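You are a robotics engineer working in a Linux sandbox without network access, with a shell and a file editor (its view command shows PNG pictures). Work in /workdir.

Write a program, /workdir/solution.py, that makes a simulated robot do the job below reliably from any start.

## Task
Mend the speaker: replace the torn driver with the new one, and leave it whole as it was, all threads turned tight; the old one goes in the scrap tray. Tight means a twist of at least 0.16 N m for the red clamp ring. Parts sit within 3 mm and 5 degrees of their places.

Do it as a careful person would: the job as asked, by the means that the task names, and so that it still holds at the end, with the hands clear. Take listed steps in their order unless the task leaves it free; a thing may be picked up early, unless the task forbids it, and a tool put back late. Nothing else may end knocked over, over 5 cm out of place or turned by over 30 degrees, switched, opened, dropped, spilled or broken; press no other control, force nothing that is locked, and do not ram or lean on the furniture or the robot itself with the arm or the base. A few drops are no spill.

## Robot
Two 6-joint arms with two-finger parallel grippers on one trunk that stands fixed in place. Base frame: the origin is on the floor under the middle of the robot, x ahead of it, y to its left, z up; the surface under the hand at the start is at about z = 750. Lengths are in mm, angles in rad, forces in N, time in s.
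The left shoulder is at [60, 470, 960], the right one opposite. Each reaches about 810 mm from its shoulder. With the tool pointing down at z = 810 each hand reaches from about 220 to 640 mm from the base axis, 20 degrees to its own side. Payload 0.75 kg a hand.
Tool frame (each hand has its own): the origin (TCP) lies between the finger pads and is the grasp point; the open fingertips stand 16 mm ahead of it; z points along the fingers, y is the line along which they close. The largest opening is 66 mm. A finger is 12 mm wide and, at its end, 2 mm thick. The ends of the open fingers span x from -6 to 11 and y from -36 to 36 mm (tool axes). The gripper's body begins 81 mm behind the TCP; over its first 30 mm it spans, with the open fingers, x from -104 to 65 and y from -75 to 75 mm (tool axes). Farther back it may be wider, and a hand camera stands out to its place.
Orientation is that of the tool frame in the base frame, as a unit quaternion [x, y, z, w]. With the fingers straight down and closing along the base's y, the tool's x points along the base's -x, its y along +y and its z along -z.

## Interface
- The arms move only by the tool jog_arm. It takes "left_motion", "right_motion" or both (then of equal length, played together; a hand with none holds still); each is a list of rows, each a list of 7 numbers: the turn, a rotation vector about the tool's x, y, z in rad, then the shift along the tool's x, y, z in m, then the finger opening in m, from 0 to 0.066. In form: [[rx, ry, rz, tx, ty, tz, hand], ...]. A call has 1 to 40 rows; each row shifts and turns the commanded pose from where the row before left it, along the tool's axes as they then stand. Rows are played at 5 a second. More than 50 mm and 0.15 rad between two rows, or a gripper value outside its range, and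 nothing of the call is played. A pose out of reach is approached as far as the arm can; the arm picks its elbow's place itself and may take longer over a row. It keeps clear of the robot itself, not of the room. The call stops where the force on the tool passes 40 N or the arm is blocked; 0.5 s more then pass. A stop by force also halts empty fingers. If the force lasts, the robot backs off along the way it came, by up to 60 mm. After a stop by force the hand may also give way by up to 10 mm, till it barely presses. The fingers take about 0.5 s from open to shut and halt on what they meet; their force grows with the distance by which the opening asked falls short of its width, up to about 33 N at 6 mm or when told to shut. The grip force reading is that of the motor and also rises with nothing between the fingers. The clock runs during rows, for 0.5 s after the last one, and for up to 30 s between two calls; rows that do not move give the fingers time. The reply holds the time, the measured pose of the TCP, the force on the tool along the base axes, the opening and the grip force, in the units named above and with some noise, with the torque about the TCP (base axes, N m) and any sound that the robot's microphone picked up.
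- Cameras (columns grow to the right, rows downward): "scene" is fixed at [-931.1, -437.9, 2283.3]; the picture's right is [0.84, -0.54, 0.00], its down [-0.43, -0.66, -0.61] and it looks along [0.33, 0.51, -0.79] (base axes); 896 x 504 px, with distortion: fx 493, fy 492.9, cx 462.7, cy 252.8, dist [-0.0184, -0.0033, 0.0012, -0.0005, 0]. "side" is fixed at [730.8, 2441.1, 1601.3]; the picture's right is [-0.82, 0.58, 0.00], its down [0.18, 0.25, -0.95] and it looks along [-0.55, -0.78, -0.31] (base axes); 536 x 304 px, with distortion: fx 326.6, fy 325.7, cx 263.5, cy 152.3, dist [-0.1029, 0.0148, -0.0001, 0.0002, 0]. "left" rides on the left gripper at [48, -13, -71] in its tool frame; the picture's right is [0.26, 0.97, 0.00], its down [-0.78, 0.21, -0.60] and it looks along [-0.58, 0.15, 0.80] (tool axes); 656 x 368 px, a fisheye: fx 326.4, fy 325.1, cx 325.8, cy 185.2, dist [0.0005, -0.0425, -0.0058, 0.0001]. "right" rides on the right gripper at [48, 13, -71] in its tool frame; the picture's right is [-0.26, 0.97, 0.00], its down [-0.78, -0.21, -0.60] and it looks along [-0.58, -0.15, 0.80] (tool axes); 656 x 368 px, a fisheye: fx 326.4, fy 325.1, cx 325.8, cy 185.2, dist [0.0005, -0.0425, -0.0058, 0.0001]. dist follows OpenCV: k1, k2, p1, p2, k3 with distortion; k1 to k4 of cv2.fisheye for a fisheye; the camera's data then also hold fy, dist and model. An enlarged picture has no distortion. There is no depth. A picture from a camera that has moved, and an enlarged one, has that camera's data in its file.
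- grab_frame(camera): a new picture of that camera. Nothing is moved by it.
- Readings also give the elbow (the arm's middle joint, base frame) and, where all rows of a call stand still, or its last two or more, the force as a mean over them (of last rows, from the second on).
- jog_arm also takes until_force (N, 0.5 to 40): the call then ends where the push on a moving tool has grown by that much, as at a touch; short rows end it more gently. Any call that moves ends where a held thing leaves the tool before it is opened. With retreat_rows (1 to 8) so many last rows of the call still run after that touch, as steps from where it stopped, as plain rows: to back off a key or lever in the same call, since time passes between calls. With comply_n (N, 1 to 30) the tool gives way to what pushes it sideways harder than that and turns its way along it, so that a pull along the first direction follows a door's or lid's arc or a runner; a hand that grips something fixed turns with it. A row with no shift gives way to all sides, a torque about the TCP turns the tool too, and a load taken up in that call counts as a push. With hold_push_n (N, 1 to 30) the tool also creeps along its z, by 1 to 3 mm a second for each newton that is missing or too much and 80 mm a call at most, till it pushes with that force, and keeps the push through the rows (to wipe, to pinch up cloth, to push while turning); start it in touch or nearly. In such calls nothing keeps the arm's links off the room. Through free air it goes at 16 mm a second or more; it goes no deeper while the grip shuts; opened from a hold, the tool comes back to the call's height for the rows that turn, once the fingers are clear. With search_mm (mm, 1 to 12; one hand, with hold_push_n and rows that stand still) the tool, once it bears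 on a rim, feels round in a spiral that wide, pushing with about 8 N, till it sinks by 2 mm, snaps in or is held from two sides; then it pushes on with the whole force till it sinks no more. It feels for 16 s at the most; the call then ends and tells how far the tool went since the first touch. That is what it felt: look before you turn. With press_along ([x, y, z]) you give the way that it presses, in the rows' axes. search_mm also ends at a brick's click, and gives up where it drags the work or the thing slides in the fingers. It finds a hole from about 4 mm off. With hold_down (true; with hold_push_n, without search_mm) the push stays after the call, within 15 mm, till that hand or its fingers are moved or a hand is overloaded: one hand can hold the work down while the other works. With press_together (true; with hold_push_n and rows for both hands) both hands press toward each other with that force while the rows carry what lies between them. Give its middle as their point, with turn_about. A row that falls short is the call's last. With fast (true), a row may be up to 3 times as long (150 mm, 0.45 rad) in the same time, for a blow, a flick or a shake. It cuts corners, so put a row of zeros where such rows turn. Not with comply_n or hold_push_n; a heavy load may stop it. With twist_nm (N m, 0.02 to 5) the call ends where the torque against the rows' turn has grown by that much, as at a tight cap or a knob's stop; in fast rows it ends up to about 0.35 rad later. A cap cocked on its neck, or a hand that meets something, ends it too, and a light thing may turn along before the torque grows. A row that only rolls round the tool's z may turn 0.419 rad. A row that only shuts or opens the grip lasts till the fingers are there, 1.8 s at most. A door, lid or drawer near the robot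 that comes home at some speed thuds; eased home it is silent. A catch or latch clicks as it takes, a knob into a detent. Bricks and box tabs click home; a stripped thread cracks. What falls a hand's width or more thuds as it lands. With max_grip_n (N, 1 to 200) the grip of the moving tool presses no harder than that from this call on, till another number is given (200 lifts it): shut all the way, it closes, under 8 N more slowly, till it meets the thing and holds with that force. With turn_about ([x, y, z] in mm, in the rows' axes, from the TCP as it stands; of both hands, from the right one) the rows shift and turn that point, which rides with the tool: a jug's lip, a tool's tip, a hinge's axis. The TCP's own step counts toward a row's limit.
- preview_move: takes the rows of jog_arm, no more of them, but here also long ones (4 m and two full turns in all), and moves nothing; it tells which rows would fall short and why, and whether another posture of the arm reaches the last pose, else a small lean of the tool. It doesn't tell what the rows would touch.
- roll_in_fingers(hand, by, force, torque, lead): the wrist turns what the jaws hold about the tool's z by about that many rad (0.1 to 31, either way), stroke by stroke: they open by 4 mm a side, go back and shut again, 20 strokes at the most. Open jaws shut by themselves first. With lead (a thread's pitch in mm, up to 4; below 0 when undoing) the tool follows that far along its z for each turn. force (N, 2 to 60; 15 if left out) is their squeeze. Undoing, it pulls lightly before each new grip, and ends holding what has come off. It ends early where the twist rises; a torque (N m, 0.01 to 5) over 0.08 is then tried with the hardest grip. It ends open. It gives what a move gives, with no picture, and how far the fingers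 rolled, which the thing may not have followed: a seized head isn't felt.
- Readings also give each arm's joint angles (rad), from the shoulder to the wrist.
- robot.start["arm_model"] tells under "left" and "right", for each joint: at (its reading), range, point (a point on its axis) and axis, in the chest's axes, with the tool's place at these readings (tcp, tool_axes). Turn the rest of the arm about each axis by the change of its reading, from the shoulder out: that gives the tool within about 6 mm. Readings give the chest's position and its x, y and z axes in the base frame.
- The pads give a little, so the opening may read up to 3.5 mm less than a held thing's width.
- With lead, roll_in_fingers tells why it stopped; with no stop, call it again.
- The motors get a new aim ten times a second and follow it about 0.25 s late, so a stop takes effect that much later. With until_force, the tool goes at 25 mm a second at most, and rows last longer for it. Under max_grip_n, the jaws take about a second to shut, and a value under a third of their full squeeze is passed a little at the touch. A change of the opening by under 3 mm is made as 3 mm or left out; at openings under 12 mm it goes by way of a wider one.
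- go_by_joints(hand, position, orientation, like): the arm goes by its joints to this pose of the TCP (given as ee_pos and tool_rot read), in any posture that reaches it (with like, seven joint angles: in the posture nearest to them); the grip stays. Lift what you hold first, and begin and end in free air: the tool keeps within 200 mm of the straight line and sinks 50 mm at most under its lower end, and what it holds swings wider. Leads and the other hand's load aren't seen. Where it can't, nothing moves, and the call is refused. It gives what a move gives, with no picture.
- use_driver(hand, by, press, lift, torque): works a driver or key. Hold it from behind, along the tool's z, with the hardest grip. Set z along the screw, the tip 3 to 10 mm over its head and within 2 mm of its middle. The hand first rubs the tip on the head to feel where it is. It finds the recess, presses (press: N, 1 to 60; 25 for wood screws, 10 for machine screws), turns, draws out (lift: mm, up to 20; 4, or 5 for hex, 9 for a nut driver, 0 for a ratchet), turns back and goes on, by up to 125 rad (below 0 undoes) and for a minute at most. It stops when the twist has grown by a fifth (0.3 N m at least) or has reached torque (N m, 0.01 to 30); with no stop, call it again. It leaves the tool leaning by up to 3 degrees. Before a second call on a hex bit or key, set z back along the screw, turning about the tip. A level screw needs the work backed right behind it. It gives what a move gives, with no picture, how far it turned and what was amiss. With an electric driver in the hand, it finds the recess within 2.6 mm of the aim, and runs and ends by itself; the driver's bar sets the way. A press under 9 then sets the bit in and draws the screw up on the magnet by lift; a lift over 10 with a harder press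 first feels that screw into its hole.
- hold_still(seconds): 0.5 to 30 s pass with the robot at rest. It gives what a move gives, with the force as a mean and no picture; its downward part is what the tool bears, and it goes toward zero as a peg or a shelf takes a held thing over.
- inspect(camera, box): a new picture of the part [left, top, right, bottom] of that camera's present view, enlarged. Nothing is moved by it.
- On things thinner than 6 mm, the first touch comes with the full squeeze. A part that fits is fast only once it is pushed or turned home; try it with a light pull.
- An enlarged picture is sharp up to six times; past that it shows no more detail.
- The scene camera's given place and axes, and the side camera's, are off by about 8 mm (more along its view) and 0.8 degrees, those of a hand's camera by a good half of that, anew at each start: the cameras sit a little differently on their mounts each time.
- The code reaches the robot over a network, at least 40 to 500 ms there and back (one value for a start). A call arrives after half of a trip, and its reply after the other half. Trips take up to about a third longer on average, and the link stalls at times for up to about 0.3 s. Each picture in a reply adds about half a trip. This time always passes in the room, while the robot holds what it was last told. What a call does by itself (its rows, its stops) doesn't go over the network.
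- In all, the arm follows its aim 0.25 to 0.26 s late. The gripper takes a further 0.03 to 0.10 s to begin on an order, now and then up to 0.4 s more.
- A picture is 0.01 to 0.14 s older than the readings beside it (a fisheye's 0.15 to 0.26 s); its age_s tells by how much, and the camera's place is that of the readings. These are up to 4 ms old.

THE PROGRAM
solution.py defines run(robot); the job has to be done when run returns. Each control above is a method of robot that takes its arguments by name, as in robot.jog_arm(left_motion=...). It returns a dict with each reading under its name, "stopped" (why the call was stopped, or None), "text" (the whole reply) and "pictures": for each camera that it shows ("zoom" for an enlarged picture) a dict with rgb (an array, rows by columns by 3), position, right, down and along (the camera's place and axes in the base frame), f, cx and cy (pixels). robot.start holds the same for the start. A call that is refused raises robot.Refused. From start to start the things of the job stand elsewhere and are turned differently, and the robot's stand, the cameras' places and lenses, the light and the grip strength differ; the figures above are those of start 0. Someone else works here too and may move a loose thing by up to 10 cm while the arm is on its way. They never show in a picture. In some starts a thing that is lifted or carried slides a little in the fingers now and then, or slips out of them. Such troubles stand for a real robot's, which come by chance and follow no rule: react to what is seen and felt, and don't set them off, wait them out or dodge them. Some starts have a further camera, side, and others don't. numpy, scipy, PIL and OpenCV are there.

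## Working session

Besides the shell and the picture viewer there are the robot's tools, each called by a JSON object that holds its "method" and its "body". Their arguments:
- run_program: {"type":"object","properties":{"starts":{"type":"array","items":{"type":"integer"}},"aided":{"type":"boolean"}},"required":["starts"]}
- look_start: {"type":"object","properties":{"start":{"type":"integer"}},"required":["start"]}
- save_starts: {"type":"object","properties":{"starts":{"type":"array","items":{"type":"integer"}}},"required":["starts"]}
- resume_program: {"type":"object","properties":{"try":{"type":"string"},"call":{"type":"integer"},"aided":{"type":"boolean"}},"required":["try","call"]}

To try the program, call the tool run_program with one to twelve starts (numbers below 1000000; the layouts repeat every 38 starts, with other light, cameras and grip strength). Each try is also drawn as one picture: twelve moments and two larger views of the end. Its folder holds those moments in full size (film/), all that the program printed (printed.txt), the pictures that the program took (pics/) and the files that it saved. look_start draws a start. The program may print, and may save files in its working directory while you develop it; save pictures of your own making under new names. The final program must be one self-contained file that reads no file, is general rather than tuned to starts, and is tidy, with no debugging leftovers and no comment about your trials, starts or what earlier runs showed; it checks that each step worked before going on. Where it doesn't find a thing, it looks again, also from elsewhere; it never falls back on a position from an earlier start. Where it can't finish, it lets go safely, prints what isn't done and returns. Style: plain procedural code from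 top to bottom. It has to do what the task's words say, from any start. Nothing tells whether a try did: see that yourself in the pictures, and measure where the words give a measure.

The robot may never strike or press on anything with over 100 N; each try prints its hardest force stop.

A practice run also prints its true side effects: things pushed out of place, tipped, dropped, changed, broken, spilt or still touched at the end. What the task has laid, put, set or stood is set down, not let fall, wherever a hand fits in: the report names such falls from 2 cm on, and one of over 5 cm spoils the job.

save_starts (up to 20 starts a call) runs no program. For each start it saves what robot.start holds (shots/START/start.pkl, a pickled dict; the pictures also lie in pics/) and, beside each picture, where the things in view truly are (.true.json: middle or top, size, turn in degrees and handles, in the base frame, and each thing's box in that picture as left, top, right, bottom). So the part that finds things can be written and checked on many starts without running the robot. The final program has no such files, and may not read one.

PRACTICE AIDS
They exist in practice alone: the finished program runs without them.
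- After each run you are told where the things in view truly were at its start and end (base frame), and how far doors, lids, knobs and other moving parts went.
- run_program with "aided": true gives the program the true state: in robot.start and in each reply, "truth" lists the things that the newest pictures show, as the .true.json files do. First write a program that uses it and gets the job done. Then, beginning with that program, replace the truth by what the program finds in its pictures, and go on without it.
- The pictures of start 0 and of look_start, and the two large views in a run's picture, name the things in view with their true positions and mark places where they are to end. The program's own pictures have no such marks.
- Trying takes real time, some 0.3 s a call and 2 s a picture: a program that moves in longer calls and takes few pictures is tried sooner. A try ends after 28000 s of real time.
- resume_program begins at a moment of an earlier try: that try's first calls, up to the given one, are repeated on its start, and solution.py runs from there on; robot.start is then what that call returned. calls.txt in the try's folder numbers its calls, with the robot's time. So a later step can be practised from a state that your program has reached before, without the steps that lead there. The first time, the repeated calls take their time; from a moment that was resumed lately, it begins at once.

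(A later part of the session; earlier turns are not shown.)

```bash
cd /workdir && cat src/d_find.py
```

```text
# ---------------------------------------------------------------- the things

HALF = {"speaker": (60, 30), "housing": (60, 30), "grille": (60, 30), "tray": (50, 40),
        "ring": (23, 23), "old driver": (18, 18), "new driver": (18, 18)}
HEIGHT = {"speaker": 56, "housing": 30, "grille": 26, "tray": 22, "ring": 18.5, "old driver": 24, "new driver": 24}
WIDTH = {"speaker": 59.5, "housing": 59.5, "grille": 59, "ring": 44, "old driver": 34.5, "new driver": 34.5}  # as gripped
ROUND = ("ring", "old driver", "new driver")
BOSS = -22.0                             # the threaded boss lies this far along the housing
SEAT = {"new driver": ("housing", shift(BOSS, 0, 19)),  # what takes a part, and where the part's top lies from its top
        "ring": ("housing", shift(BOSS, 0, 21.5)),
        "grille": ("housing", shift(0, 0, 26)),
        "old driver": ("tray", shift(0, 0, 6))}
LYING = 1.19                             # the tilt of a driver that lies on its side
AREA = (250, 650, -460, 360)             # the part of the table that is searched: x from, to, y from, to


def seat_of(name):
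    host, seat = SEAT[name]
    return PLACE[host] @ seat


def held(hand):
    """The pose of what a hand holds."""
    return where(hand) @ ARM[hand]["grasp"]


def outline(name, viewer):
    """The edges of a thing's top face as they show from a viewer's place."""
    if name == "ring":
        return np.vstack([circle(22.8, (-1, 1, 0)), circle(15.8, (1, -1, 0))])
    if name in ROUND:
        near = np.linalg.norm(viewer) < 215
        return np.vstack([circle(17.95 if near else 12.5, (-1, 0, 0)), circle(15.9, (0.33, 0.33, 0.33))])
    if name == "tray":
        return rectangle(50, 40, (-1, 0, 0), trim=8)
    edges = rectangle(60, 30, (-1, 0, 0))
    if name == "housing":
        facing = ((viewer - edges[:, :3]) * edges[:, 6:9]).sum(1) > 0
        edges[:, 9:] = np.where(facing[:, None], (-0.7, -0.3, 0), (-1, 1, 0))
        rays = (viewer - edges[:, :3]) / max(viewer[2], 30)
        passes = [np.hypot(*(edges[:, :2] + z * rays[:, :2] - [BOSS, 0]).T) for z in (10, 22)]
        edges = edges[np.minimum(*passes) > 24]
    return edges


def side_outline(viewer):
    """The edges of a driver as they show from any side: those of its flange and of its magnet."""
    parts = [circle(15.9, (0.33, 0.33, 0.33))] if viewer[2] > 0.3 * np.linalg.norm(viewer) else []
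    drums = ((18, 0, -9.5), (12.2, -9.5, -24))
    for (radius, top, foot), (other, *span) in (drums, drums[::-1]):
        edges = []
        for z, cap in ((top, 1), (foot, -1)):
            rim = circle(radius, (-1, 0.7, 0), int(3 * radius))
            rim[:, 2] = z
            rim = rim[(((viewer - rim[:, :3]) * rim[:, 6:9]).sum(1) > 0) != (cap * (viewer[2] - z) > 0)]
            rim[:, 8] = cap
            edges.append(rim)
        for side in (1, -1):
            angle = np.arctan2(viewer[1], viewer[0]) + side * np.arccos(min(1, radius / np.hypot(*viewer[:2])))
            out = np.array([np.cos(angle), np.sin(angle), 0])
            edges.append(straight(radius * out + top * UP, radius * out + foot * UP, out, (-1, 0.7, 0), 1.5))
        edges = np.vstack(edges)
        rays = (viewer - edges[:, :3]) / (viewer[2] - edges[:, 2:3])
        passes = [np.hypot(*(edges[:, :2] + (z - edges[:, 2:3]) * rays[:, :2]).T) for z in np.linspace(*span, 7)]
        parts.append(edges[np.min(passes, axis=0) > other + 1])
    return np.vstack(parts)


def corners(name):
    """Points round a thing's top and foot."""
    a, b = HALF[name]
    rim = circle(a, UP, 16)[:, :3] if name in ROUND else rectangle(a, b, UP, trim=0)[::4, :3]
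    rim = rim if name in ROUND else np.vstack([rim, [[x, y, 0] for x in (a, -a) for y in (b, -b)]])
    return np.vstack([rim, rim - HEIGHT[name] * UP])


def colours_at(picture, pose, points):
    """The colours at those of a thing's points that show."""
    uv = pixels(picture, put(pose, points))[None]
    return sample(picture["soft"], uv)[~unseen(picture, uv)]


def tint(picture, pose, edges):
    """The median colour along an outline."""
    colours = colours_at(picture, pose, edges[:, :3])
    return np.median(colours, axis=0) + 1 if len(colours) else np.ones(3)


def right_colour(picture, name, pose):
    if name == "ring":
        red, green, blue = tint(picture, pose, circle(19.3, UP))
        return red > 1.6 * max(green, blue)
    if name in ROUND:
        cone, surround, rim = [tint(picture, pose @ shift(0, 0, z), circle(r, UP)) for r, z in ((9, -2), (14.5, 0), (17, 0))]
        yellow = cone[2] / cone[0] < 0.5 * rim[2] / rim[0]
        return cone[0] > 1.2 * surround[0] and yellow == (name == "new driver")
    if name == "tray":
        red, green, blue = tint(picture, pose, circle(22, UP))
        return red > 1.5 * green
    red, green, blue = tint(picture, pose, rectangle(58, 28, UP))
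    darkest, brightest = (0.0, 0.75) if name == "housing" else (0.55, 1.6)
    return 0.7 * green < red < 1.5 * green and darkest < green / picture["mat"] < brightest


def wrong_way_round(picture, pose):
    """Whether the plain end of the housing shows where its boss should be."""
    plain = tint(picture, pose, rectangle(58, 28, UP))
    disc = np.vstack([circle(radius, UP, 24)[:, :3] for radius in (11, 13.5, 16, 18.5)])
    ends = [colours_at(picture, pose, disc + [x, 0, 0]) for x in (-24, 24)]
    boss, port = [np.minimum(np.abs(end - plain).max(1) / plain.max(), 0.5).sum() / max(len(end), 1) for end in ends]
    return port > boss


def genuine(picture, name, pose):
    """Whether a box's top is even and the mat shows round it, unlike the leaflet and its pictures."""
    if name in ROUND:
        return True
    a, b = HALF[name]
    around = rectangle(a + 25, b + 25, UP)[:, :3] - HEIGHT[name] * UP
    patch = np.vstack([circle(radius, UP, 17)[:, :3] for radius in (3, 5.5, 8)])
    patches = [colours_at(picture, pose, patch + [x, y, 0]) for x in (-42, -14, 14, 42) for y in (-14, 14)]
    greys = [colours[:, 1].mean() for colours in patches if len(colours) > 40] or [1]
    even = name in ("housing", "tray") or min(greys) > 0.55 * max(*greys, 0.9 * picture["mat"])
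    return even and teal(colours_at(picture, pose, around)).sum() > 0.2 * len(around)


def plan_view(picture, z):
    """A grid of points at this height over the table, and their pixels."""
    grid = np.mgrid[AREA[0]:AREA[1]:2, AREA[2]:AREA[3]:2, z:z + 1][..., 0].transpose(1, 2, 0)
    return grid, pixels(picture, put(inv(eye(picture)), grid.reshape(-1, 3))).reshape(*grid.shape[:2], 2)


def peaks(score, grid, guess, within):
    """The cells at which a score peaks near a guess, the best first."""
    near = guess is None or np.linalg.norm(grid[..., :2] - guess[:2, 3], axis=2) < within
    cells = np.argwhere((score == cv2.dilate(score, np.ones((5, 5)))) & (score > 0.15) & near)
    return sorted(map(tuple, cells), key=lambda cell: -score[cell])


def proposals(picture, name, z, guess, within):
    """The likeliest poses of a thing whose top lies at this height."""
    grid, uv = plan_view(picture, z)
    dx, dy = np.gradient(sample(picture["soft"], uv), axis=(0, 1))
    blur = 0.6 if name in ROUND else 1.2
    cos, sin, total = [cv2.GaussianBlur(a.sum(2), (0, 0), blur) for a in (dx * dx - dy * dy, 2 * dx * dy, dx * dx + dy * dy)]
    weight = (~unseen(picture, uv) / (total + 20)).astype(np.float32)
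    edges = outline(name, 1000 * UP)
    yaws = [0.0] if name in ROUND else np.arange(-np.pi, 0, np.pi / 45)
    scores = []
    for yaw in yaws:
        cells = tuple(np.round(put(upright(0, 0, 0, yaw), edges[:, :3])[:, :2] / 2 + 35).astype(int).T)
        angle = 2 * (np.arctan2(edges[:, 7], edges[:, 6]) + yaw)
        score = 0
        for field, values in ((cos, np.cos(angle)), (sin, np.sin(angle))):
            kernel = np.zeros((71, 71), np.float32)
            np.add.at(kernel, cells, values / len(edges))
            score = score + cv2.filter2D(field * weight, -1, kernel, borderType=cv2.BORDER_CONSTANT)
        scores.append(score)
    turn = np.argmax(scores, axis=0)
    return [upright(*grid[cell], yaws[turn[cell]]) for cell in peaks(np.max(scores, axis=0), grid, guess, within)[:8]]


def match(picture, name, guess, doubt):
    """Fit a thing near a guessed pose. The result's "place" is its pose in the base frame."""
    camera, best = eye(picture), None
    doubt = [*doubt[:5], 1e-4 if name in ROUND else doubt[5]]
    for reaches in ((1.5, 1, 0.8), (3, 2, 1.2, 0.8)) if name in ROUND else ((2, 1.5, 1, 0.7), (7, 4, 2, 1, 0.7)):
        result = fit(picture, inv(camera) @ guess, lambda viewer: outline(name, viewer), reaches, doubt,
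                     1.5 if name == "housing" else 2.5)
        result["place"] = camera @ result["pose"]
        if result["shown"] < (0.45 if name in ROUND or result["match"] < 0.7 else 0.2) or not right_colour(picture, name, result["pose"]):
            result["match"] = 0.0
        best = result if best is None or result["match"] > best["match"] + 0.03 else best
        if best["match"] > 0.93:
            break
    return best


def calibrated(hand):
    return sum(sight["hand"] == hand for sight in ROBOT["sightings"]) >= 3


def taken_by_twin(name, T):
    """Whether the like of a thing is known to be at this pose."""
    return any(other != name and HALF[other] == HALF[name] and distance(place, T) < 1.6 * HALF[name][1]
               and abs(place[2, 3] - T[2, 3]) < 15 for other, place in PLACE.items())


def detect_lying(picture, name, guess, within):
    """Find a driver that lies on its side: a patch that is neither mat nor housing, and has its shape."""
    camera, results = eye(picture), []
    plain = tint(picture, inv(camera) @ PLACE["housing"], rectangle(58, 28, UP)) if "housing" in PLACE else np.ones(3)
    for floor, ground in ((MAT, np.ones(3)), (MAT, plain), (MAT + HEIGHT["housing"], plain)):
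        grid, uv = plan_view(picture, floor + 17)
        colours = sample(picture["soft"], uv)
        odd = np.float32(~teal(colours) & ~unseen(picture, uv) & (np.abs(colours - ground).max(2) > 0.25 * max(ground)))
        patches = peaks(cv2.GaussianBlur(odd, (0, 0), 5) - cv2.GaussianBlur(odd, (0, 0), 12), grid, guess, within)
        for cell, heading in product(patches[:4], np.arange(18) * np.pi / 9):
            start = on_side(grid[cell], heading, LYING) @ shift(0, 0, 10)
            result = fit(picture, inv(camera) @ start, side_outline, (6, 4, 2, 1), [3, 10, 10, 0.5, 0.1, 1e-4], 1.5)
            T = camera @ result["pose"]
            result["place"] = on_side(T[:3, 3], axis_heading(T), tilt_of(T))
            if result["match"] > 0.65 and result["shown"] > 0.8 and lies(result["place"]):
                results += [] if taken_by_twin(name, result["place"]) else [result]
        if results:
            return max(results, key=lambda result: result["match"])
    return None


def detect(picture, name, guess=None, within=np.inf):
    """Find a standing thing in a picture, within some distance of a guess."""
    rough = not calibrated(picture["hand"])
    doubt = [20, 20, 20, 0.1, 0.1, 0.1] if rough else [10, 10, 4, 0.008, 0.008, 0.1]
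    if picture.get("partly"):
        doubt[2:5] = 0.1, 0.002, 0.002
    if name in ROBOT["fallen"]:
        doubt[2:5] = 10, 0.15, 0.15
    heights = [MAT + HEIGHT[name]]
    for z in [] if guess is None else [guess[2, 3]] + [heights[0] + up for up in (16, 32, 48) if name in ROBOT["fallen"]]:
        heights += [z] if np.abs(z - np.array(heights)).min() > 8 else []

    def tried(start):
        result = match(picture, name, start, doubt)
        place = result["place"]
        off = abs(place[2, 3] - start[2, 3]) > (40 if rough else 12) or tilt_of(place) > 0.2 + 2 * doubt[3] * (not rough)
        if guess is not None and distance(guess, place) < 25:
            sure = result["match"] > 0.5 if start is guess else result["match"] > 0.65 and result["shown"] > 0.45
        else:
            sure = result["match"] > (0.8 if name in ROUND else 0.85) and result["shown"] > 0.65
            sure = sure and genuine(picture, name, result["pose"])
        return [result] if sure and not off and not taken_by_twin(name, place) else []

    results = [] if guess is None or lies(guess) else tried(guess)
    if not results or results[0]["match"] < 0.85:
        results += [result for z in heights for start in proposals(picture, name, z, guess, within) for result in tried(start)]
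    best = max(results, key=lambda r: r["match"] * r["shown"] ** 0.3, default=None)
    if best and guess is not None:
        turn = wrap(yaw_of(guess) - yaw_of(best["place"]))
        if name == "housing" and abs(np.sin(turn)) > 0.5:
            turn = np.pi * wrong_way_round(picture, best["pose"])
        elif name not in ROUND:
            turn = np.pi * (abs(turn) > np.pi / 2)
        best["pose"], best["place"] = [best[key] @ upright(0, 0, 0, turn) for key in ("pose", "place")]
    if not best and name in ROBOT["fallen"] and "driver" in name:
        return detect_lying(picture, name, guess, within)
    return best


def lies_on(name, host):
    """Whether a thing lies on or in another."""
    x, y, _ = np.abs(gap_between(PLACE[host], PLACE[name])[:3])
    return name != host and x < HALF[host][0] and y < HALF[host][1] and PLACE[name][2, 3] > PLACE[host][2, 3]


def note(name, T):
    """Note a thing's place; what lies on it goes with it."""
    for rider in [rider for rider in PLACE if name in PLACE and lies_on(rider, name) and name in ("housing", "tray")]:
        PLACE[rider] = T @ inv(PLACE[name]) @ PLACE[rider]
    PLACE[name] = T


def see(hand, name, picture=None, within=20):
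    """Take a picture from where the hand is and note a standing thing's place. Tells how well it showed."""
    picture = picture or photo(hand)
    arm = ARM[hand]
    if arm["holds"]:
        picture = dict(picture, hidden=picture["hidden"].copy(), partly=True)
        cover(picture, put(inv(arm["mount"]) @ arm["grasp"], corners(arm["holds"])))
    result = detect(picture, name, PLACE[name], within)
    if result:
        note(name, result["place"] if lies(result["place"]) else level(result["place"]))
    return result["match"] if result else 0.0


def see_held(hand, picture=None):
    """Measure how the held thing sits in the fingers. Tells whether it showed."""
    arm = ARM[hand]
    picture = picture or photo(hand)
    best, score = None, 0.55
    for dx, dz, tilt in [(0, 0, 0)] + [(x, z, t) for t in (0, -0.2, 0.2) for z in (0, 4) for x in (0, -4, 4)]:
        start = where(hand) @ shift(dx, 0, dz + 14) @ frame(rot([0, tilt, 0])) @ shift(0, 0, -14) @ arm["grasp"]
        result = match(picture, arm["holds"], start, [6, 6, 6, 0.02, 0.02, 0.02])
        grasp = inv(where(hand)) @ result["place"]
        merit = result["match"] - 0.015 * np.linalg.norm(grasp[:3, 3] - arm["grasp"][:3, 3])
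        if merit > score and abs(grasp[1, 3]) < 1.4:
            best, score = grasp, merit
        if score > 0.82:
            break
    if best is not None:
        arm["grasp"] = best
    return best is not None


def viewpoint(hand, name, heading, lean=0.0, away=None):
    """A pose from which the hand's camera has a thing in plain view, leaning as far as the reach asks."""
    away = away or (175 if name in ROUND else 200)
    radial = bearing(hand, PLACE[name])
    for extra in np.arange(0, 0.9, 0.1):
        T = tool((0, 0, 0), heading + np.clip(2 * extra - 0.4, 0, 0.8) * wrap(radial - heading), min(lean + extra, 0.6))
        camera = PLACE[name][:3, 3] - (away + 150 * extra) * T[:3, :3] @ [-0.46, 0.11 * SIDE[hand], 0.88]
        T[:3, 3] = camera - T[:3, :3] @ MOUNT[hand][:3, 3]
        if easy(hand, aloft(T)):
            return aloft(T)
    return None


def look_at(hand, name, heading=None):
    """Go and look at a thing. Tells whether it showed."""
    T = viewpoint(hand, name, bearing(hand, PLACE[name]) if heading is None else heading)
    if T is None:
        return False
    park(OTHER[hand])
    travel(hand, T)
    return see(hand, name, None, 130)


# Overview poses for the left hand (x, y, z, heading, lean); the right hand's are mirrored.
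OVERVIEWS = [(295, 200, 1050, -0.3, 0), (365, 180, 1040, -0.3, 0), (435, 190, 1020, -0.3, 0),
             (330, 100, 960, -0.3, 0.1), (400, 300, 950, -1.2, 0.2), (300, 280, 950, 0, 0),
             (440, 130, 940, -0.6, 0), (460, 300, 940, 0, 0), (380, 240, 940, 0.3, 0)]


def overviews(count=len(OVERVIEWS)):
    """Pictures of the mat from one pose after the other."""
    for first in range(0, count, 3):
        for hand in HANDS:
            if not ARM[hand]["holds"]:
                park(OTHER[hand])
                for x, y, z, heading, lean in OVERVIEWS[first:first + 3]:
                    travel(hand, tool((x, SIDE[hand] * y, z), SIDE[hand] * heading, lean))
                    yield photo(hand)


def locate(name, pictures=()):
    """Find a thing anywhere on the mat: in these pictures, else in new ones."""
    def sightings(pictures):
        results = [(picture, detect(picture, name, PLACE.get(name))) for picture in pictures]
        return [(calibrated(picture["hand"]), result["match"] ** 4 * result["shown"] / np.linalg.norm(result["pose"][:3, 3]),
                 eye(picture)[:3, 3], result["place"]) for picture, result in results if result]

    found = sightings(pictures) or next(filter(None, (sightings([picture]) for picture in overviews())), None)
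    if not found and name in ROBOT["fallen"]:
        raise RuntimeError("the %s is nowhere to be seen" % name)
    if not found:
        ROBOT["fallen"].add(name)
        return locate(name)
    exact, _, camera, place = max(found, key=lambda sighting: sighting[:2])
    if lies(place):
        return note(name, place)
    top = MAT + HEIGHT[name]
    if exact and place[2, 3] > top + 13:
        top = place[2, 3]
    x, y, _ = camera + (place[:3, 3] - camera) * ((top - camera[2]) / (place[2, 3] - camera[2]) if exact else 1)
    note(name, upright(x, y, top, yaw_of(place)))


def nearest_hand(name):
    return min(HANDS, key=lambda hand: stretch(hand, PLACE[name]))


def look_for(name):
    """Find a thing that may have moved: near its last place, else anywhere."""
    if not look_at(nearest_hand(name), name):
        locate(name)
        look_at(nearest_hand(name), name)


def look_round(hand):
    """Look at the closed speaker from several sides to learn an arm's faults. Gives the pictures."""
    pictures, spot = [], None
    views = [(0, 0.1, 240), (0.9, 0.1, 200), (-0.9, 0.1, 200), (0, 0.35, 190), (-0.4, -0.1, 170), (0.4, 0.2, 260),
             (-0.5, 0.3, 230), (0.5, 0, 180)]
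    park(OTHER[hand])
    for turn, lean, away in views:
        T = viewpoint(hand, "speaker", bearing(hand, PLACE["speaker"]) + turn, lean, away)
        if T is None:
            continue
        travel(hand, T)
        picture = photo(hand)
        result = detect(picture, "speaker", PLACE["speaker"], 130)
        if result is None or result["match"] < 0.8 or result["shown"] < 0.6:
            continue
        if spot is None or distance(result["place"], spot_pose(spot)) > 8 + 12 / len(pictures):
            spot = np.r_[result["place"][:2, 3], yaw_of(result["place"])]
        add_sighting(picture, result, spot)
        adjust()
        PLACE["speaker"] = spot_pose(spot)
        pictures.append(picture)
        if sum(sight["spot"] is spot for sight in ROBOT["sightings"]) == 5:
            break
    return pictures


def calibrate():
    """Calibrate both arms, and one against the other, on the closed speaker. Gives the pictures."""
    pictures, spots = [], []
    for hand in sorted(HANDS, key=lambda hand: stretch(hand, PLACE["speaker"])):
        new = look_round(hand)
        pictures += new
        spots += [ROBOT["sightings"][-1]["spot"]] if new else []
    if not any(map(calibrated, HANDS)) or not spots:
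        raise Mishap("the cameras cannot make out the speaker")
    first, last = spots[0], spots[-1]
    if distance(spot_pose(first), spot_pose(last)) < 30 and abs(wrap(first[2] - last[2])) < 0.08:
        for sight in ROBOT["sightings"]:
            sight["spot"] = last if sight["spot"] is first else sight["spot"]
        adjust()
    PLACE["speaker"] = spot_pose(last)
    return pictures


def survey():
    """Calibrate the arms, find the things and map the bare mat."""
    for hand in HANDS:
        find_mount(develop(ROBOT["lens"][hand], hand, fingers=False))
    pictures = list(overviews(3))
    locate("speaker", pictures)
    pictures += calibrate()
    ROBOT["home"] = PLACE["speaker"]
    locate("new driver", pictures[:6])
    locate("tray", pictures[:6])
    map_mat(pictures)
```

```bash
cd /workdir && cat src/c_vis.py; cat dev.py | head -120; cat y2.py; cat y8.py
```

```text
# ---------------------------------------------------------------- pictures

def pixels(picture, X):
    """Pixels of points given in the camera's axes."""
    X = np.atleast_2d(X)
    if picture.get("model") == "fisheye":
        r = np.hypot(X[:, 0], X[:, 1]) + 1e-9
        angle = np.arctan2(r, X[:, 2])
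        scale = angle * np.polyval([*picture["dist"][::-1], 1], angle ** 2) / r
    else:
        scale = 1 / np.maximum(X[:, 2], 1e-3)
    return np.c_[picture["cx"] + picture["f"] * X[:, 0] * scale,
                 picture["cy"] + picture.get("fy", picture["f"]) * X[:, 1] * scale]


def sample(image, uv):
    uv = uv.astype(np.float32)
    return cv2.remap(image, uv[..., 0], uv[..., 1], cv2.INTER_LINEAR, borderMode=cv2.BORDER_REPLICATE)


def unseen(picture, uv):
    """Which pixels lie outside the picture or behind the hand."""
    size = np.array(picture["hidden"].shape[::-1])
    outside = ((uv < 2) | (uv > size - 3)).any(-1)
    outside |= np.hypot(uv[..., 0] - picture["cx"], uv[..., 1] - picture["cy"]) > 0.98 * picture["f"]
    return outside | (sample(picture["hidden"], uv) > 0)


def finger_corners(width, side):
    corners = np.array([[9.1, 0, 16], [-0.95, 0, 16], [9.1, 1.5, 16.25], [-0.95, 1.5, 16.25],
                        [13.65, 2.8, -14], [-11.2, 2.8, -14], [15.05, 15.05, -14], [-9.2, 15.05, -14]])
    return (corners + [0, width / 2, 0]) * [1, side, 1]


def cover(picture, points):
    """Mark what lies behind the hull of these points (camera's axes) as hidden."""
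    s = np.linspace(0, 1, 6)[:, None, None, None]
    X = (points[:, None] * s + points[None] * (1 - s)).reshape(-1, 3)
    uv = np.clip(pixels(picture, X[X[:, 2] > 8]), -3000, 3000).astype(np.int32)
    if len(uv) > 2:
        hull = cv2.convexHull(uv)
        cv2.fillConvexPoly(picture["hidden"], hull, 1)
        cv2.polylines(picture["hidden"], [hull], True, 1, 5)


def teal(colours):
    red, green, blue = np.moveaxis(colours, -1, 0)
    return (green > 1.3 * red + 4) & (blue > 1.1 * red + 4)


def develop(picture, hand, fingers=True):
    arm = ARM[hand]
    picture = dict(picture, hand=hand, q=arm["q"].copy())
    picture["soft"] = cv2.GaussianBlur(picture["rgb"].astype(np.float32), (0, 0), 0.8)
    picture["mat"] = np.percentile(np.r_[picture["soft"][teal(picture["soft"]), 1], 255], 70)  # how bright its green is
    picture["hidden"] = np.zeros(picture["rgb"].shape[:2], np.uint8)
    for side in (1, -1) if fingers else ():
        corners = finger_corners(arm["width"], side)
        corners[4:] += 1.3 * (corners[4:] - corners[:4])
        cover(picture, put(inv(arm["mount"]), corners))
    return picture


def eye(picture):
    return true_camera(picture["hand"], picture["q"])


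def photo(hand):
    return develop(ROBOT["robot"].grab_frame(camera=hand)["pictures"][hand], hand)


# ---------------------------------------------------------------- fitting outlines
# An outline is a table of edge samples: point, tangent, outward direction, and the
# mix of red, green and blue that grows from inside to outside.

def straight(a, b, outward, colour, step=2.0, trim=1.5):
    a, b = np.array(a, float), np.array(b, float)
    length = np.linalg.norm(b - a)
    trim = min(trim, length / 3)
    s = np.linspace(trim, length - trim, max(2, int(length / step)))[:, None] / length
    return np.hstack([a + (b - a) * s, np.tile([*(b - a) / length, *outward, *colour], (len(s), 1))])


def circle(radius, colour, count=60):
    angle = np.arange(count) * 2 * np.pi / count
    out = np.c_[np.cos(angle), np.sin(angle), 0 * angle]
    return np.hstack([out * radius, np.cross(UP, out), out, np.tile(colour, (count, 1))])


def rectangle(a, b, colour, trim=2.5):
    return np.vstack([straight([-a, s * b, 0], [a, s * b, 0], [0, s, 0], colour, trim=trim) for s in (1, -1)]
                     + [straight([s * a, -b, 0], [s * a, b, 0], [s, 0, 0], colour, trim=trim) for s in (1, -1)])


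def silhouette(corners, viewer, colour, step=2.0, trim=1.5, open_end=()):
    rays = corners - viewer
    ahead = (rays / np.linalg.norm(rays, axis=1)[:, None]).mean(0)
    across = np.linalg.svd(ahead[None])[2][1:]
    ring = ConvexHull(rays @ across.T / (rays @ ahead)[:, None]).vertices
    parts = []
    for i, j in zip(ring, np.roll(ring, -1)):
        if i not in open_end or j not in open_end:
            normal = np.cross(rays[i], rays[j])
            normal *= -np.sign(normal @ ahead) / np.linalg.norm(normal)
            parts.append(straight(corners[i], corners[j], normal, colour, step, trim))
    return np.vstack(parts)


def find_edges(picture, T, outline, reach, least):
    """For each sample: the strongest edge across it within reach (mm), its normal, whether found, whether in view."""
    X = put(T, outline[:, :3])
    uv = pixels(picture, X)
    along = pixels(picture, put(T, outline[:, :3] + 0.05 * outline[:, 3:6])) - uv
    along /= np.linalg.norm(along, axis=1)[:, None] + 1e-12
    normal = np.c_[along[:, 1], -along[:, 0]]
    outward = pixels(picture, put(T, outline[:, :3] + 0.05 * outline[:, 6:9])) - uv
    normal *= np.where((outward * normal).sum(1) < 0, -1, 1)[:, None]
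    half = int(np.ceil(max(2.5, reach * picture["f"] / np.median(np.linalg.norm(X, axis=1))))) + 2
    steps = np.arange(-half, half + 1)
    spots = uv[:, None] + steps[None, :, None] * normal[:, None]
    colours = sum(sample(picture["soft"], spots + k * along[:, None]) for k in range(-2, 3)) / 5
    on_white = (colours[:, -1, :2] > picture["mat"] * np.array([1.3, 1.15])).all(1)
    slope = np.gradient((colours * np.where(on_white[:, None], [0, 1, 0], outline[:, 9:12])[:, None]).sum(2), axis=1)
    blind = unseen(picture, spots)
    k = np.argmax((np.where(blind, 0, slope) * (1 - 0.5 * (steps / half) ** 2))[:, 1:-1], 1) + 1
    i = np.arange(len(k))
    a, b, c = slope[i, k - 1], slope[i, k], slope[i, k + 1]
    in_view = ~blind[:, half] & (X[:, 2] > 5)
    found = in_view & (b >= least) & (b >= a) & (b >= c) & ~blind[i, k]
    offset = steps[k] + 0.5 * (a - c) / np.minimum(a - 2 * b + c, -1e-6)
    return uv + offset[:, None] * normal, normal, found, in_view


def fit(picture, guess, shape, reaches, doubt, least=2.0, prior=None):
    """Fit a shape (a function of the viewer's place that gives its outline); poses are in the camera's axes."""
    T, prior = guess, guess if prior is None else prior
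    hold = np.asarray(doubt, float) ** -2
    for reach in reaches:
        outline = shape(inv(T)[:3, 3])
        edges, normal, found, in_view = find_edges(picture, T, outline, reach, least)
        if found.sum() < 12:
            return {"pose": T, "match": 0.0, "shown": 0.0, "outline": outline}
        points, edges, normal = outline[found, :3], edges[found], normal[found]
        per_mm = picture["f"] / np.median(np.linalg.norm(put(T, points), axis=1))
        for share in (0.5, 0.35, 0.25, 0.2, 0.15, 0.15):
            r, *moved = [((pixels(picture, put(T @ nudge(d), points)) - edges) * normal).sum(1)
                         for d in np.vstack([np.zeros(6), 1e-4 * np.eye(6)])]
            J = (np.array(moved) - r).T / 1e-4
            width = max(0.5, share * reach * per_mm)
            weight = (1 + (r / width) ** 2) ** -2 / (2 * width) ** 2
            firmness = J.T @ (J * weight[:, None])
            T = T @ nudge(-np.linalg.solve(firmness + np.diag(hold),
                                           J.T @ (weight * r) + hold * gap_between(prior, T)))
    close = np.abs(r) < max(1.0, 0.35 * per_mm)
    return {"pose": T, "match": close.sum() / in_view.sum(), "shown": in_view.mean(),
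            "firmness": firmness, "outline": outline}


def find_mount(picture):
    """Find the camera's true place on the hand from the fingers' outlines."""
    hand = picture["hand"]

    def fingers(viewer):
        return np.vstack([silhouette(finger_corners(ARM[hand]["width"], side), viewer, (0.33, 0.33, 0.33),
                                     0.7, 0.7, (4, 5, 6, 7)) for side in (1, -1)])

    given = inv(MOUNT[hand])
    fits = [fit(picture, given @ shift(x, y, 0), fingers, (6, 4, 2, 1, 0.5), [5] * 3 + [0.006] * 3, prior=given)
            for x in (0, -6, 6) for y in (0, -6, 6)]
    best = max(fits, key=lambda f: f["match"])
    if best["match"] > 0.6:
        ARM[hand]["mount"] = inv(best["pose"])
    return best["match"]


# ---------------------------------------------------------------- calibration
# A hand's fault holds six joint offsets, six sags and what is left of its camera's misplacement.

FAULT_SIZE = np.array([0.02, 0.02, 0.02, 0.06, 0.03, 0.06, 1e-5, 0.01, 0.01, 0.01, 0.01, 1e-5,
                       0.3, 0.3, 0.3, 0.004, 0.004, 0.004])
SIGHT_NOISE = np.array([0.25, 0.25, 0.3, 0.002, 0.002, 0.002])


def spot_pose(spot):
    return upright(spot[0], spot[1], MAT + HEIGHT["speaker"], spot[2])


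def add_sighting(picture, result, spot):
    """Note a sighting of the closed speaker, which stands at spot (x, y, yaw)."""
    spread = np.linalg.inv(result["firmness"] * 4 + np.diag([1e-4] * 3 + [1e-2] * 3)) + np.diag(SIGHT_NOISE ** 2)
    ROBOT["sightings"].append({"hand": picture["hand"], "q": picture["q"], "pose": result["pose"], "spot": spot,
                               "weight": np.linalg.cholesky(np.linalg.inv(spread)).T})


def adjust():
    """Fit both arms' faults and the speaker's spots to all sightings."""
    spots = {id(sight["spot"]): sight["spot"] for sight in ROBOT["sightings"]}
    hold = np.r_[FAULT_SIZE, FAULT_SIZE, np.tile([1e3, 1e3, 10], len(spots))] ** -2
    for rounds in range(7):
        normal, pull = np.diag(hold), np.zeros(len(hold))
        pull[:36] = hold[:36] * np.r_[ARM["left"]["fault"], ARM["right"]["fault"]]
        for sight in ROBOT["sightings"]:
            r, J = sight_error(sight)
            first = 36 + 3 * list(spots).index(id(sight["spot"]))
            columns = np.r_[18 * HANDS.index(sight["hand"]) + np.arange(18), first + np.arange(3)]
            trust = 1 if rounds < 3 else 1 / (1 + r @ r / 30)
            normal[np.ix_(columns, columns)] += trust * J.T @ J
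            pull[columns] += trust * J.T @ r
        step = -np.linalg.solve(normal, pull)
        for k, hand in enumerate(HANDS):
            ARM[hand]["fault"] = ARM[hand]["fault"] + step[18 * k:18 * k + 18]
        for k, spot in enumerate(spots.values()):
            spot += step[36 + 3 * k:39 + 3 * k]


def sight_error(sight):
    """A sighting's weighted error, and how the hand's fault and the thing's place change it."""
    hand, q = sight["hand"], sight["q"]
    T, J = true_tool(hand, q)
    camera, thing = true_camera(hand, q), spot_pose(sight["spot"])
    R, view = thing[:3, :3], camera[:3, :3]
    joints = np.vstack([J[:3] + np.cross(J[3:].T, thing[:3, 3] - T[:3, 3]).T, J[3:]])
    mount = np.block([[view, np.cross(view.T, thing[:3, 3] - camera[:3, 3]).T], [np.zeros((3, 3)), view]])
    moves = np.hstack([-joints, -joints * J[2] / 500, -mount, np.eye(6)[:, [0, 1, 5]]])
    moves = np.vstack([R.T @ moves[:3], R.T @ moves[3:]])
    return sight["weight"] @ gap_between(camera @ sight["pose"], thing), sight["weight"] @ moves


# ---- development helpers
import pickle, traceback
np.set_printoptions(precision=2, suppress=True, linewidth=200)
LOGF = []; REC = []
def say(*a):
    LOGF.append(' '.join(str(x) for x in a))
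def truth(name):
    return ROBOT.get('truth', {}).get(name)
def spy(robot):
    class R:
        Refused = robot.Refused
        start = robot.start
        def __getattr__(s, n):
            def f(**k):
                r = getattr(robot, n)(**k); ROBOT['calls'] = ROBOT.get('calls', 0) + 1
                for t in r.get('truth') or []: ROBOT.setdefault('truth', {})[t['name']] = t
                if 'left_force' in r: REC.append({'call': ROBOT['calls'], 'n': n, 'order': {h: ARM[h]['order'].copy() for h in HANDS}, **{k: v for k, v in r.items() if k not in ('pictures', 'text')}})
                extra = [l for l in r['text'].split('\n') if not l.startswith(('left', 'right', 'chest', 'time', 'taken')) and 'of its own' not in l]
                if extra or r['stopped']: say('   #%d' % ROBOT['calls'], n, r['stopped'], extra)
                return r
            return f
    return R()
def state(tag, h, goal=None):
    r = ROBOT['reply']; T = where(h); a = ARM[h]
    e = '' if goal is None else 'err %s %s' % (T[:3, 3] - goal[:3, 3], np.degrees(rotvec(T[:3, :3] @ goal[:3, :3].T)))
    say('#%d' % ROBOT.get('calls', 0), tag, h[0], T[:3, 3].round(1), e, 'lead', ((a['order'] - a['q']) * 1000).round().astype(int), 'F', r[h + '_force'], 'T', r[h + '_torque'], 'w', r[h + '_finger_gap'], r[h + '_finger_force'])
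def tell(*names):
    for n, t in ROBOT.get('truth', {}).items():
        if any(k in n for k in names): say('      ', n, t.get('centre'), t.get('yaw'), 'tilt', t.get('tilt'), t.get('foot_top_z'), t.get('size'))
def draw(p, res, name, sc=1):
    im = cv2.resize(p['rgb'][:, :, ::-1].copy(), None, fx=sc, fy=sc, interpolation=cv2.INTER_CUBIC)
    for u in (pixels(p, put(res['pose'], res['outline'][:, :3])) + 0.5) * sc - 0.5:
        if abs(u).max() < 5000: cv2.circle(im, (int(u[0] * 16), int(u[1] * 16)), 10, (0, 255, 255), -1, cv2.LINE_AA, 4)
    cv2.imwrite(name, im)
KEEP = []
def keep(tag, p):
    KEEP.append(dict({k: v for k, v in p.items() if k not in ('soft',)}, tag=tag, eye=eye(p), toolpose=where(p['hand']), mount=ARM[p['hand']]['mount'], width=ARM[p['hand']]['width'], truth=dict(ROBOT.get('truth', {})), call=ROBOT.get('calls')))
    return p
def save_state(name):
    pickle.dump((ARM, PLACE, {k: v for k, v in ROBOT.items() if k not in ('robot', 'reply')}), open(name, 'wb'))
def checkpoint():
    save_state('cp%d.pkl' % ROBOT['calls']); say('CHECKPOINT', ROBOT['calls'])
def restore(robot, path):
    A, P, R = pickle.load(open('/workdir/runs/' + path, 'rb')); ARM.update(A); PLACE.update(P); ROBOT.update(R); ROBOT['robot'] = robot
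def wrap_run(job):
    def run(robot):
        try:
            job(spy(robot))
        except Exception:
            __builtins__["print"](traceback.format_exc()[-300:]) if isinstance(__builtins__, dict) else __builtins__.print(traceback.format_exc()[-300:]); say(traceback.format_exc())
        open('log.txt', 'w').write('\n'.join(LOGF) + '\n'); pickle.dump(KEEP, open('keep.pkl', 'wb')); pickle.dump(REC, open('rec.pkl', 'wb')); save_state('state.pkl')
    return run

TRUE_NAME = {'speaker': 'grey speaker grille', 'grille': 'grey speaker grille', 'housing': 'black speaker housing', 'ring': 'red clamp ring', 'old driver': 'torn driver', 'new driver': 'new driver', 'tray': 'scrap tray'}
def versus(name):
    t = truth(TRUE_NAME[name]); T = PLACE.get(name)
    if t is None or T is None: return ''
    return 'true %s top %s yaw %s tilt %s | err %s %.1f' % (t['centre'], t.get('foot_top_z'), t.get('yaw'), t.get('tilt'), T[:2, 3] - t['centre'][:2], np.degrees(wrap(2 * (yaw_of(T) - np.radians(t.get('yaw') or 0))) / 2))
def trace(fname, show=None):
    f = globals()[fname]
    def g(*a, **k):
        r = f(*a, **k)
        if show: show(r, *a, **k)
        return r
    globals()[fname] = g
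def brief(x):
    if isinstance(x, np.ndarray) and x.shape == (4, 4): return '[%.1f %.1f %.1f y%.0f]' % (*x[:3, 3], np.degrees(yaw_of(x)))
    if isinstance(x, dict): return '{}'
    if isinstance(x, (list, tuple)): return '(' + ','.join(brief(y) for y in x[:4]) + ')'
    if isinstance(x, float): return '%.2f' % x
    if isinstance(x, np.ndarray) and x.size > 8: return 'arr'
    return str(x)
DEPTH_ = [0]
def nest(fname):
    f = globals()[fname]
    def g(*a, **k):
        say('#%d t%.0f' % (ROBOT.get('calls', 0), ROBOT.get('reply', {}).get('time', 0)), '>' * (DEPTH_[0] + 1), fname, *[brief(x) for x in a], *['%s=%s' % (n, brief(v)) for n, v in k.items()]); DEPTH_[0] += 1
        try: r = f(*a, **k)
        finally: DEPTH_[0] -= 1
        if r is not None: say('#%d' % ROBOT.get('calls', 0), '<' * (DEPTH_[0] + 1), fname, '=', brief(r))
        return r
    globals()[fname] = g
trace('photo', lambda r, hand: keep('p', r))
def _d(r, picture, name, guess=None, within=0):
    if KEEP and np.array_equal(KEEP[-1]['q'], picture['q']): KEEP[-1].setdefault('dets', []).append((name, None if r is None else (r['pose'], r['outline'])))
    say('      detect', name, 'pic', len(KEEP) - 1, None if r is None else '%.2f %.2f %s' % (r['match'], r['shown'], brief(r['place'])), '' if r is None or guess is None else 'moved %s' % gap_between(guess, r['place'])[:3])
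trace('detect', _d)
trace('see', lambda r, hand, name, *a, **k: say('      see', name, r, versus(name)))
trace('find_mount', lambda r, p: say('mount', r))
for n in ('survey', 'anchor', 'take_stock', 'look_for', 'calibrate', 'loosen', 'press_on', 'locate', 'find', 'reach_for', 'carry', 'let_go', 'set_down', 'fit_in', 'looks_seated', 'stand_up', 'withdraw', 'clear_hands', 'regrip_ring', 'housing_turn', 'unscrew', 'lifts_off', 'tighten', 'screw_on', 'bring', 'pull_grille', 'remove_grille', 'remove_ring', 'scrap_old_driver', 'insert_new_driver', 'refit_ring', 'refit_grille', 'return_speaker', 'next_leg', 'spot_aside', 'work_spot', 'thread_through'): nest(n)
trace('settle', lambda r, h, g, *w: state('      settled', h, g))
trace('grip', lambda r, h, o: state('      grip %d' % o, h))
trace('bear_down', lambda r, h, f: state('      bear %d' % f, h))
trace('roll', lambda r, h, a, *x, **k: state('      roll %.2f q %.3f tw %.2f' % (a, rolled(h), twist(h)), h))
trace('move', lambda r, h, *g, **k: state('      moved', h, g[-1]))
trace('see_held', lambda r, h, *a: say('      see_held', r, ARM[h]['grasp'][:3, 3], 'tilt %.1f' % np.degrees(tilt_of(held(h))), brief(held(h)), truth(TRUE_NAME[ARM[h]['holds']])))
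trace('attempt', lambda r, *a: checkpoint())
trace('thread_through', lambda r, h, g, d: state('      through', h, g))
import builtins
def print(*a): say('PRINT', *a); builtins.print('#%d' % ROBOT.get('calls', 0), *a)
_run = run
run = wrap_run(_run)
def lay(name, heading, spot):
    hand, way = next((h, (bearing(h, PLACE[name]) - yaw_of(PLACE[name]) + s, 0.95)) for h in HANDS for s in (0, .5, -.5, 1, -1)
        if easy(h, tool((*spot[:2], 870), heading)) and workable(h, grasp_pose(name, PLACE[name], bearing(h, PLACE[name]) - yaw_of(PLACE[name]) + s, 0.95), 54, relief(name)))
    say('LAY', hand, way, heading)
    reach_for(hand, name, way); shut(hand, name); note_grasp(hand, name)
    g = ARM[hand]['grasp']
    T = tool((spot[0], spot[1], spot[2] + 30), heading, 0.0)
    travel(hand, raised(T, 20)); move(hand, T, step=3, free=False)
    let_go(hand); clear_hands()
def _job(robot):
    restore(robot, '031_start7/cp292.pkl'); ROBOT['threaded'] = False; read(robot.start)
    for arm in ARM.values(): arm['anchored'] = False
    def up():
        take_stock('new driver'); say('STOCK', brief(PLACE['new driver']), np.degrees(tilt_of(PLACE['new driver'])), truth('new driver'))
        if lies(PLACE['new driver']): stand_up('new driver')
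        print('after', np.degrees(tilt_of(PLACE['new driver'])).round(), truth('new driver'))
    attempt(up)
    for heading, spot in ((0.3, (380, 50, 757)), (1.7, (390, 40, 757)), (-1.4, (380, 50, 757)), (1.0, (*put(PLACE['housing'], [28, 0, 0])[:2], 789))):
        lay('new driver', heading, spot)
        attempt(up)
run = wrap_run(_job)
```

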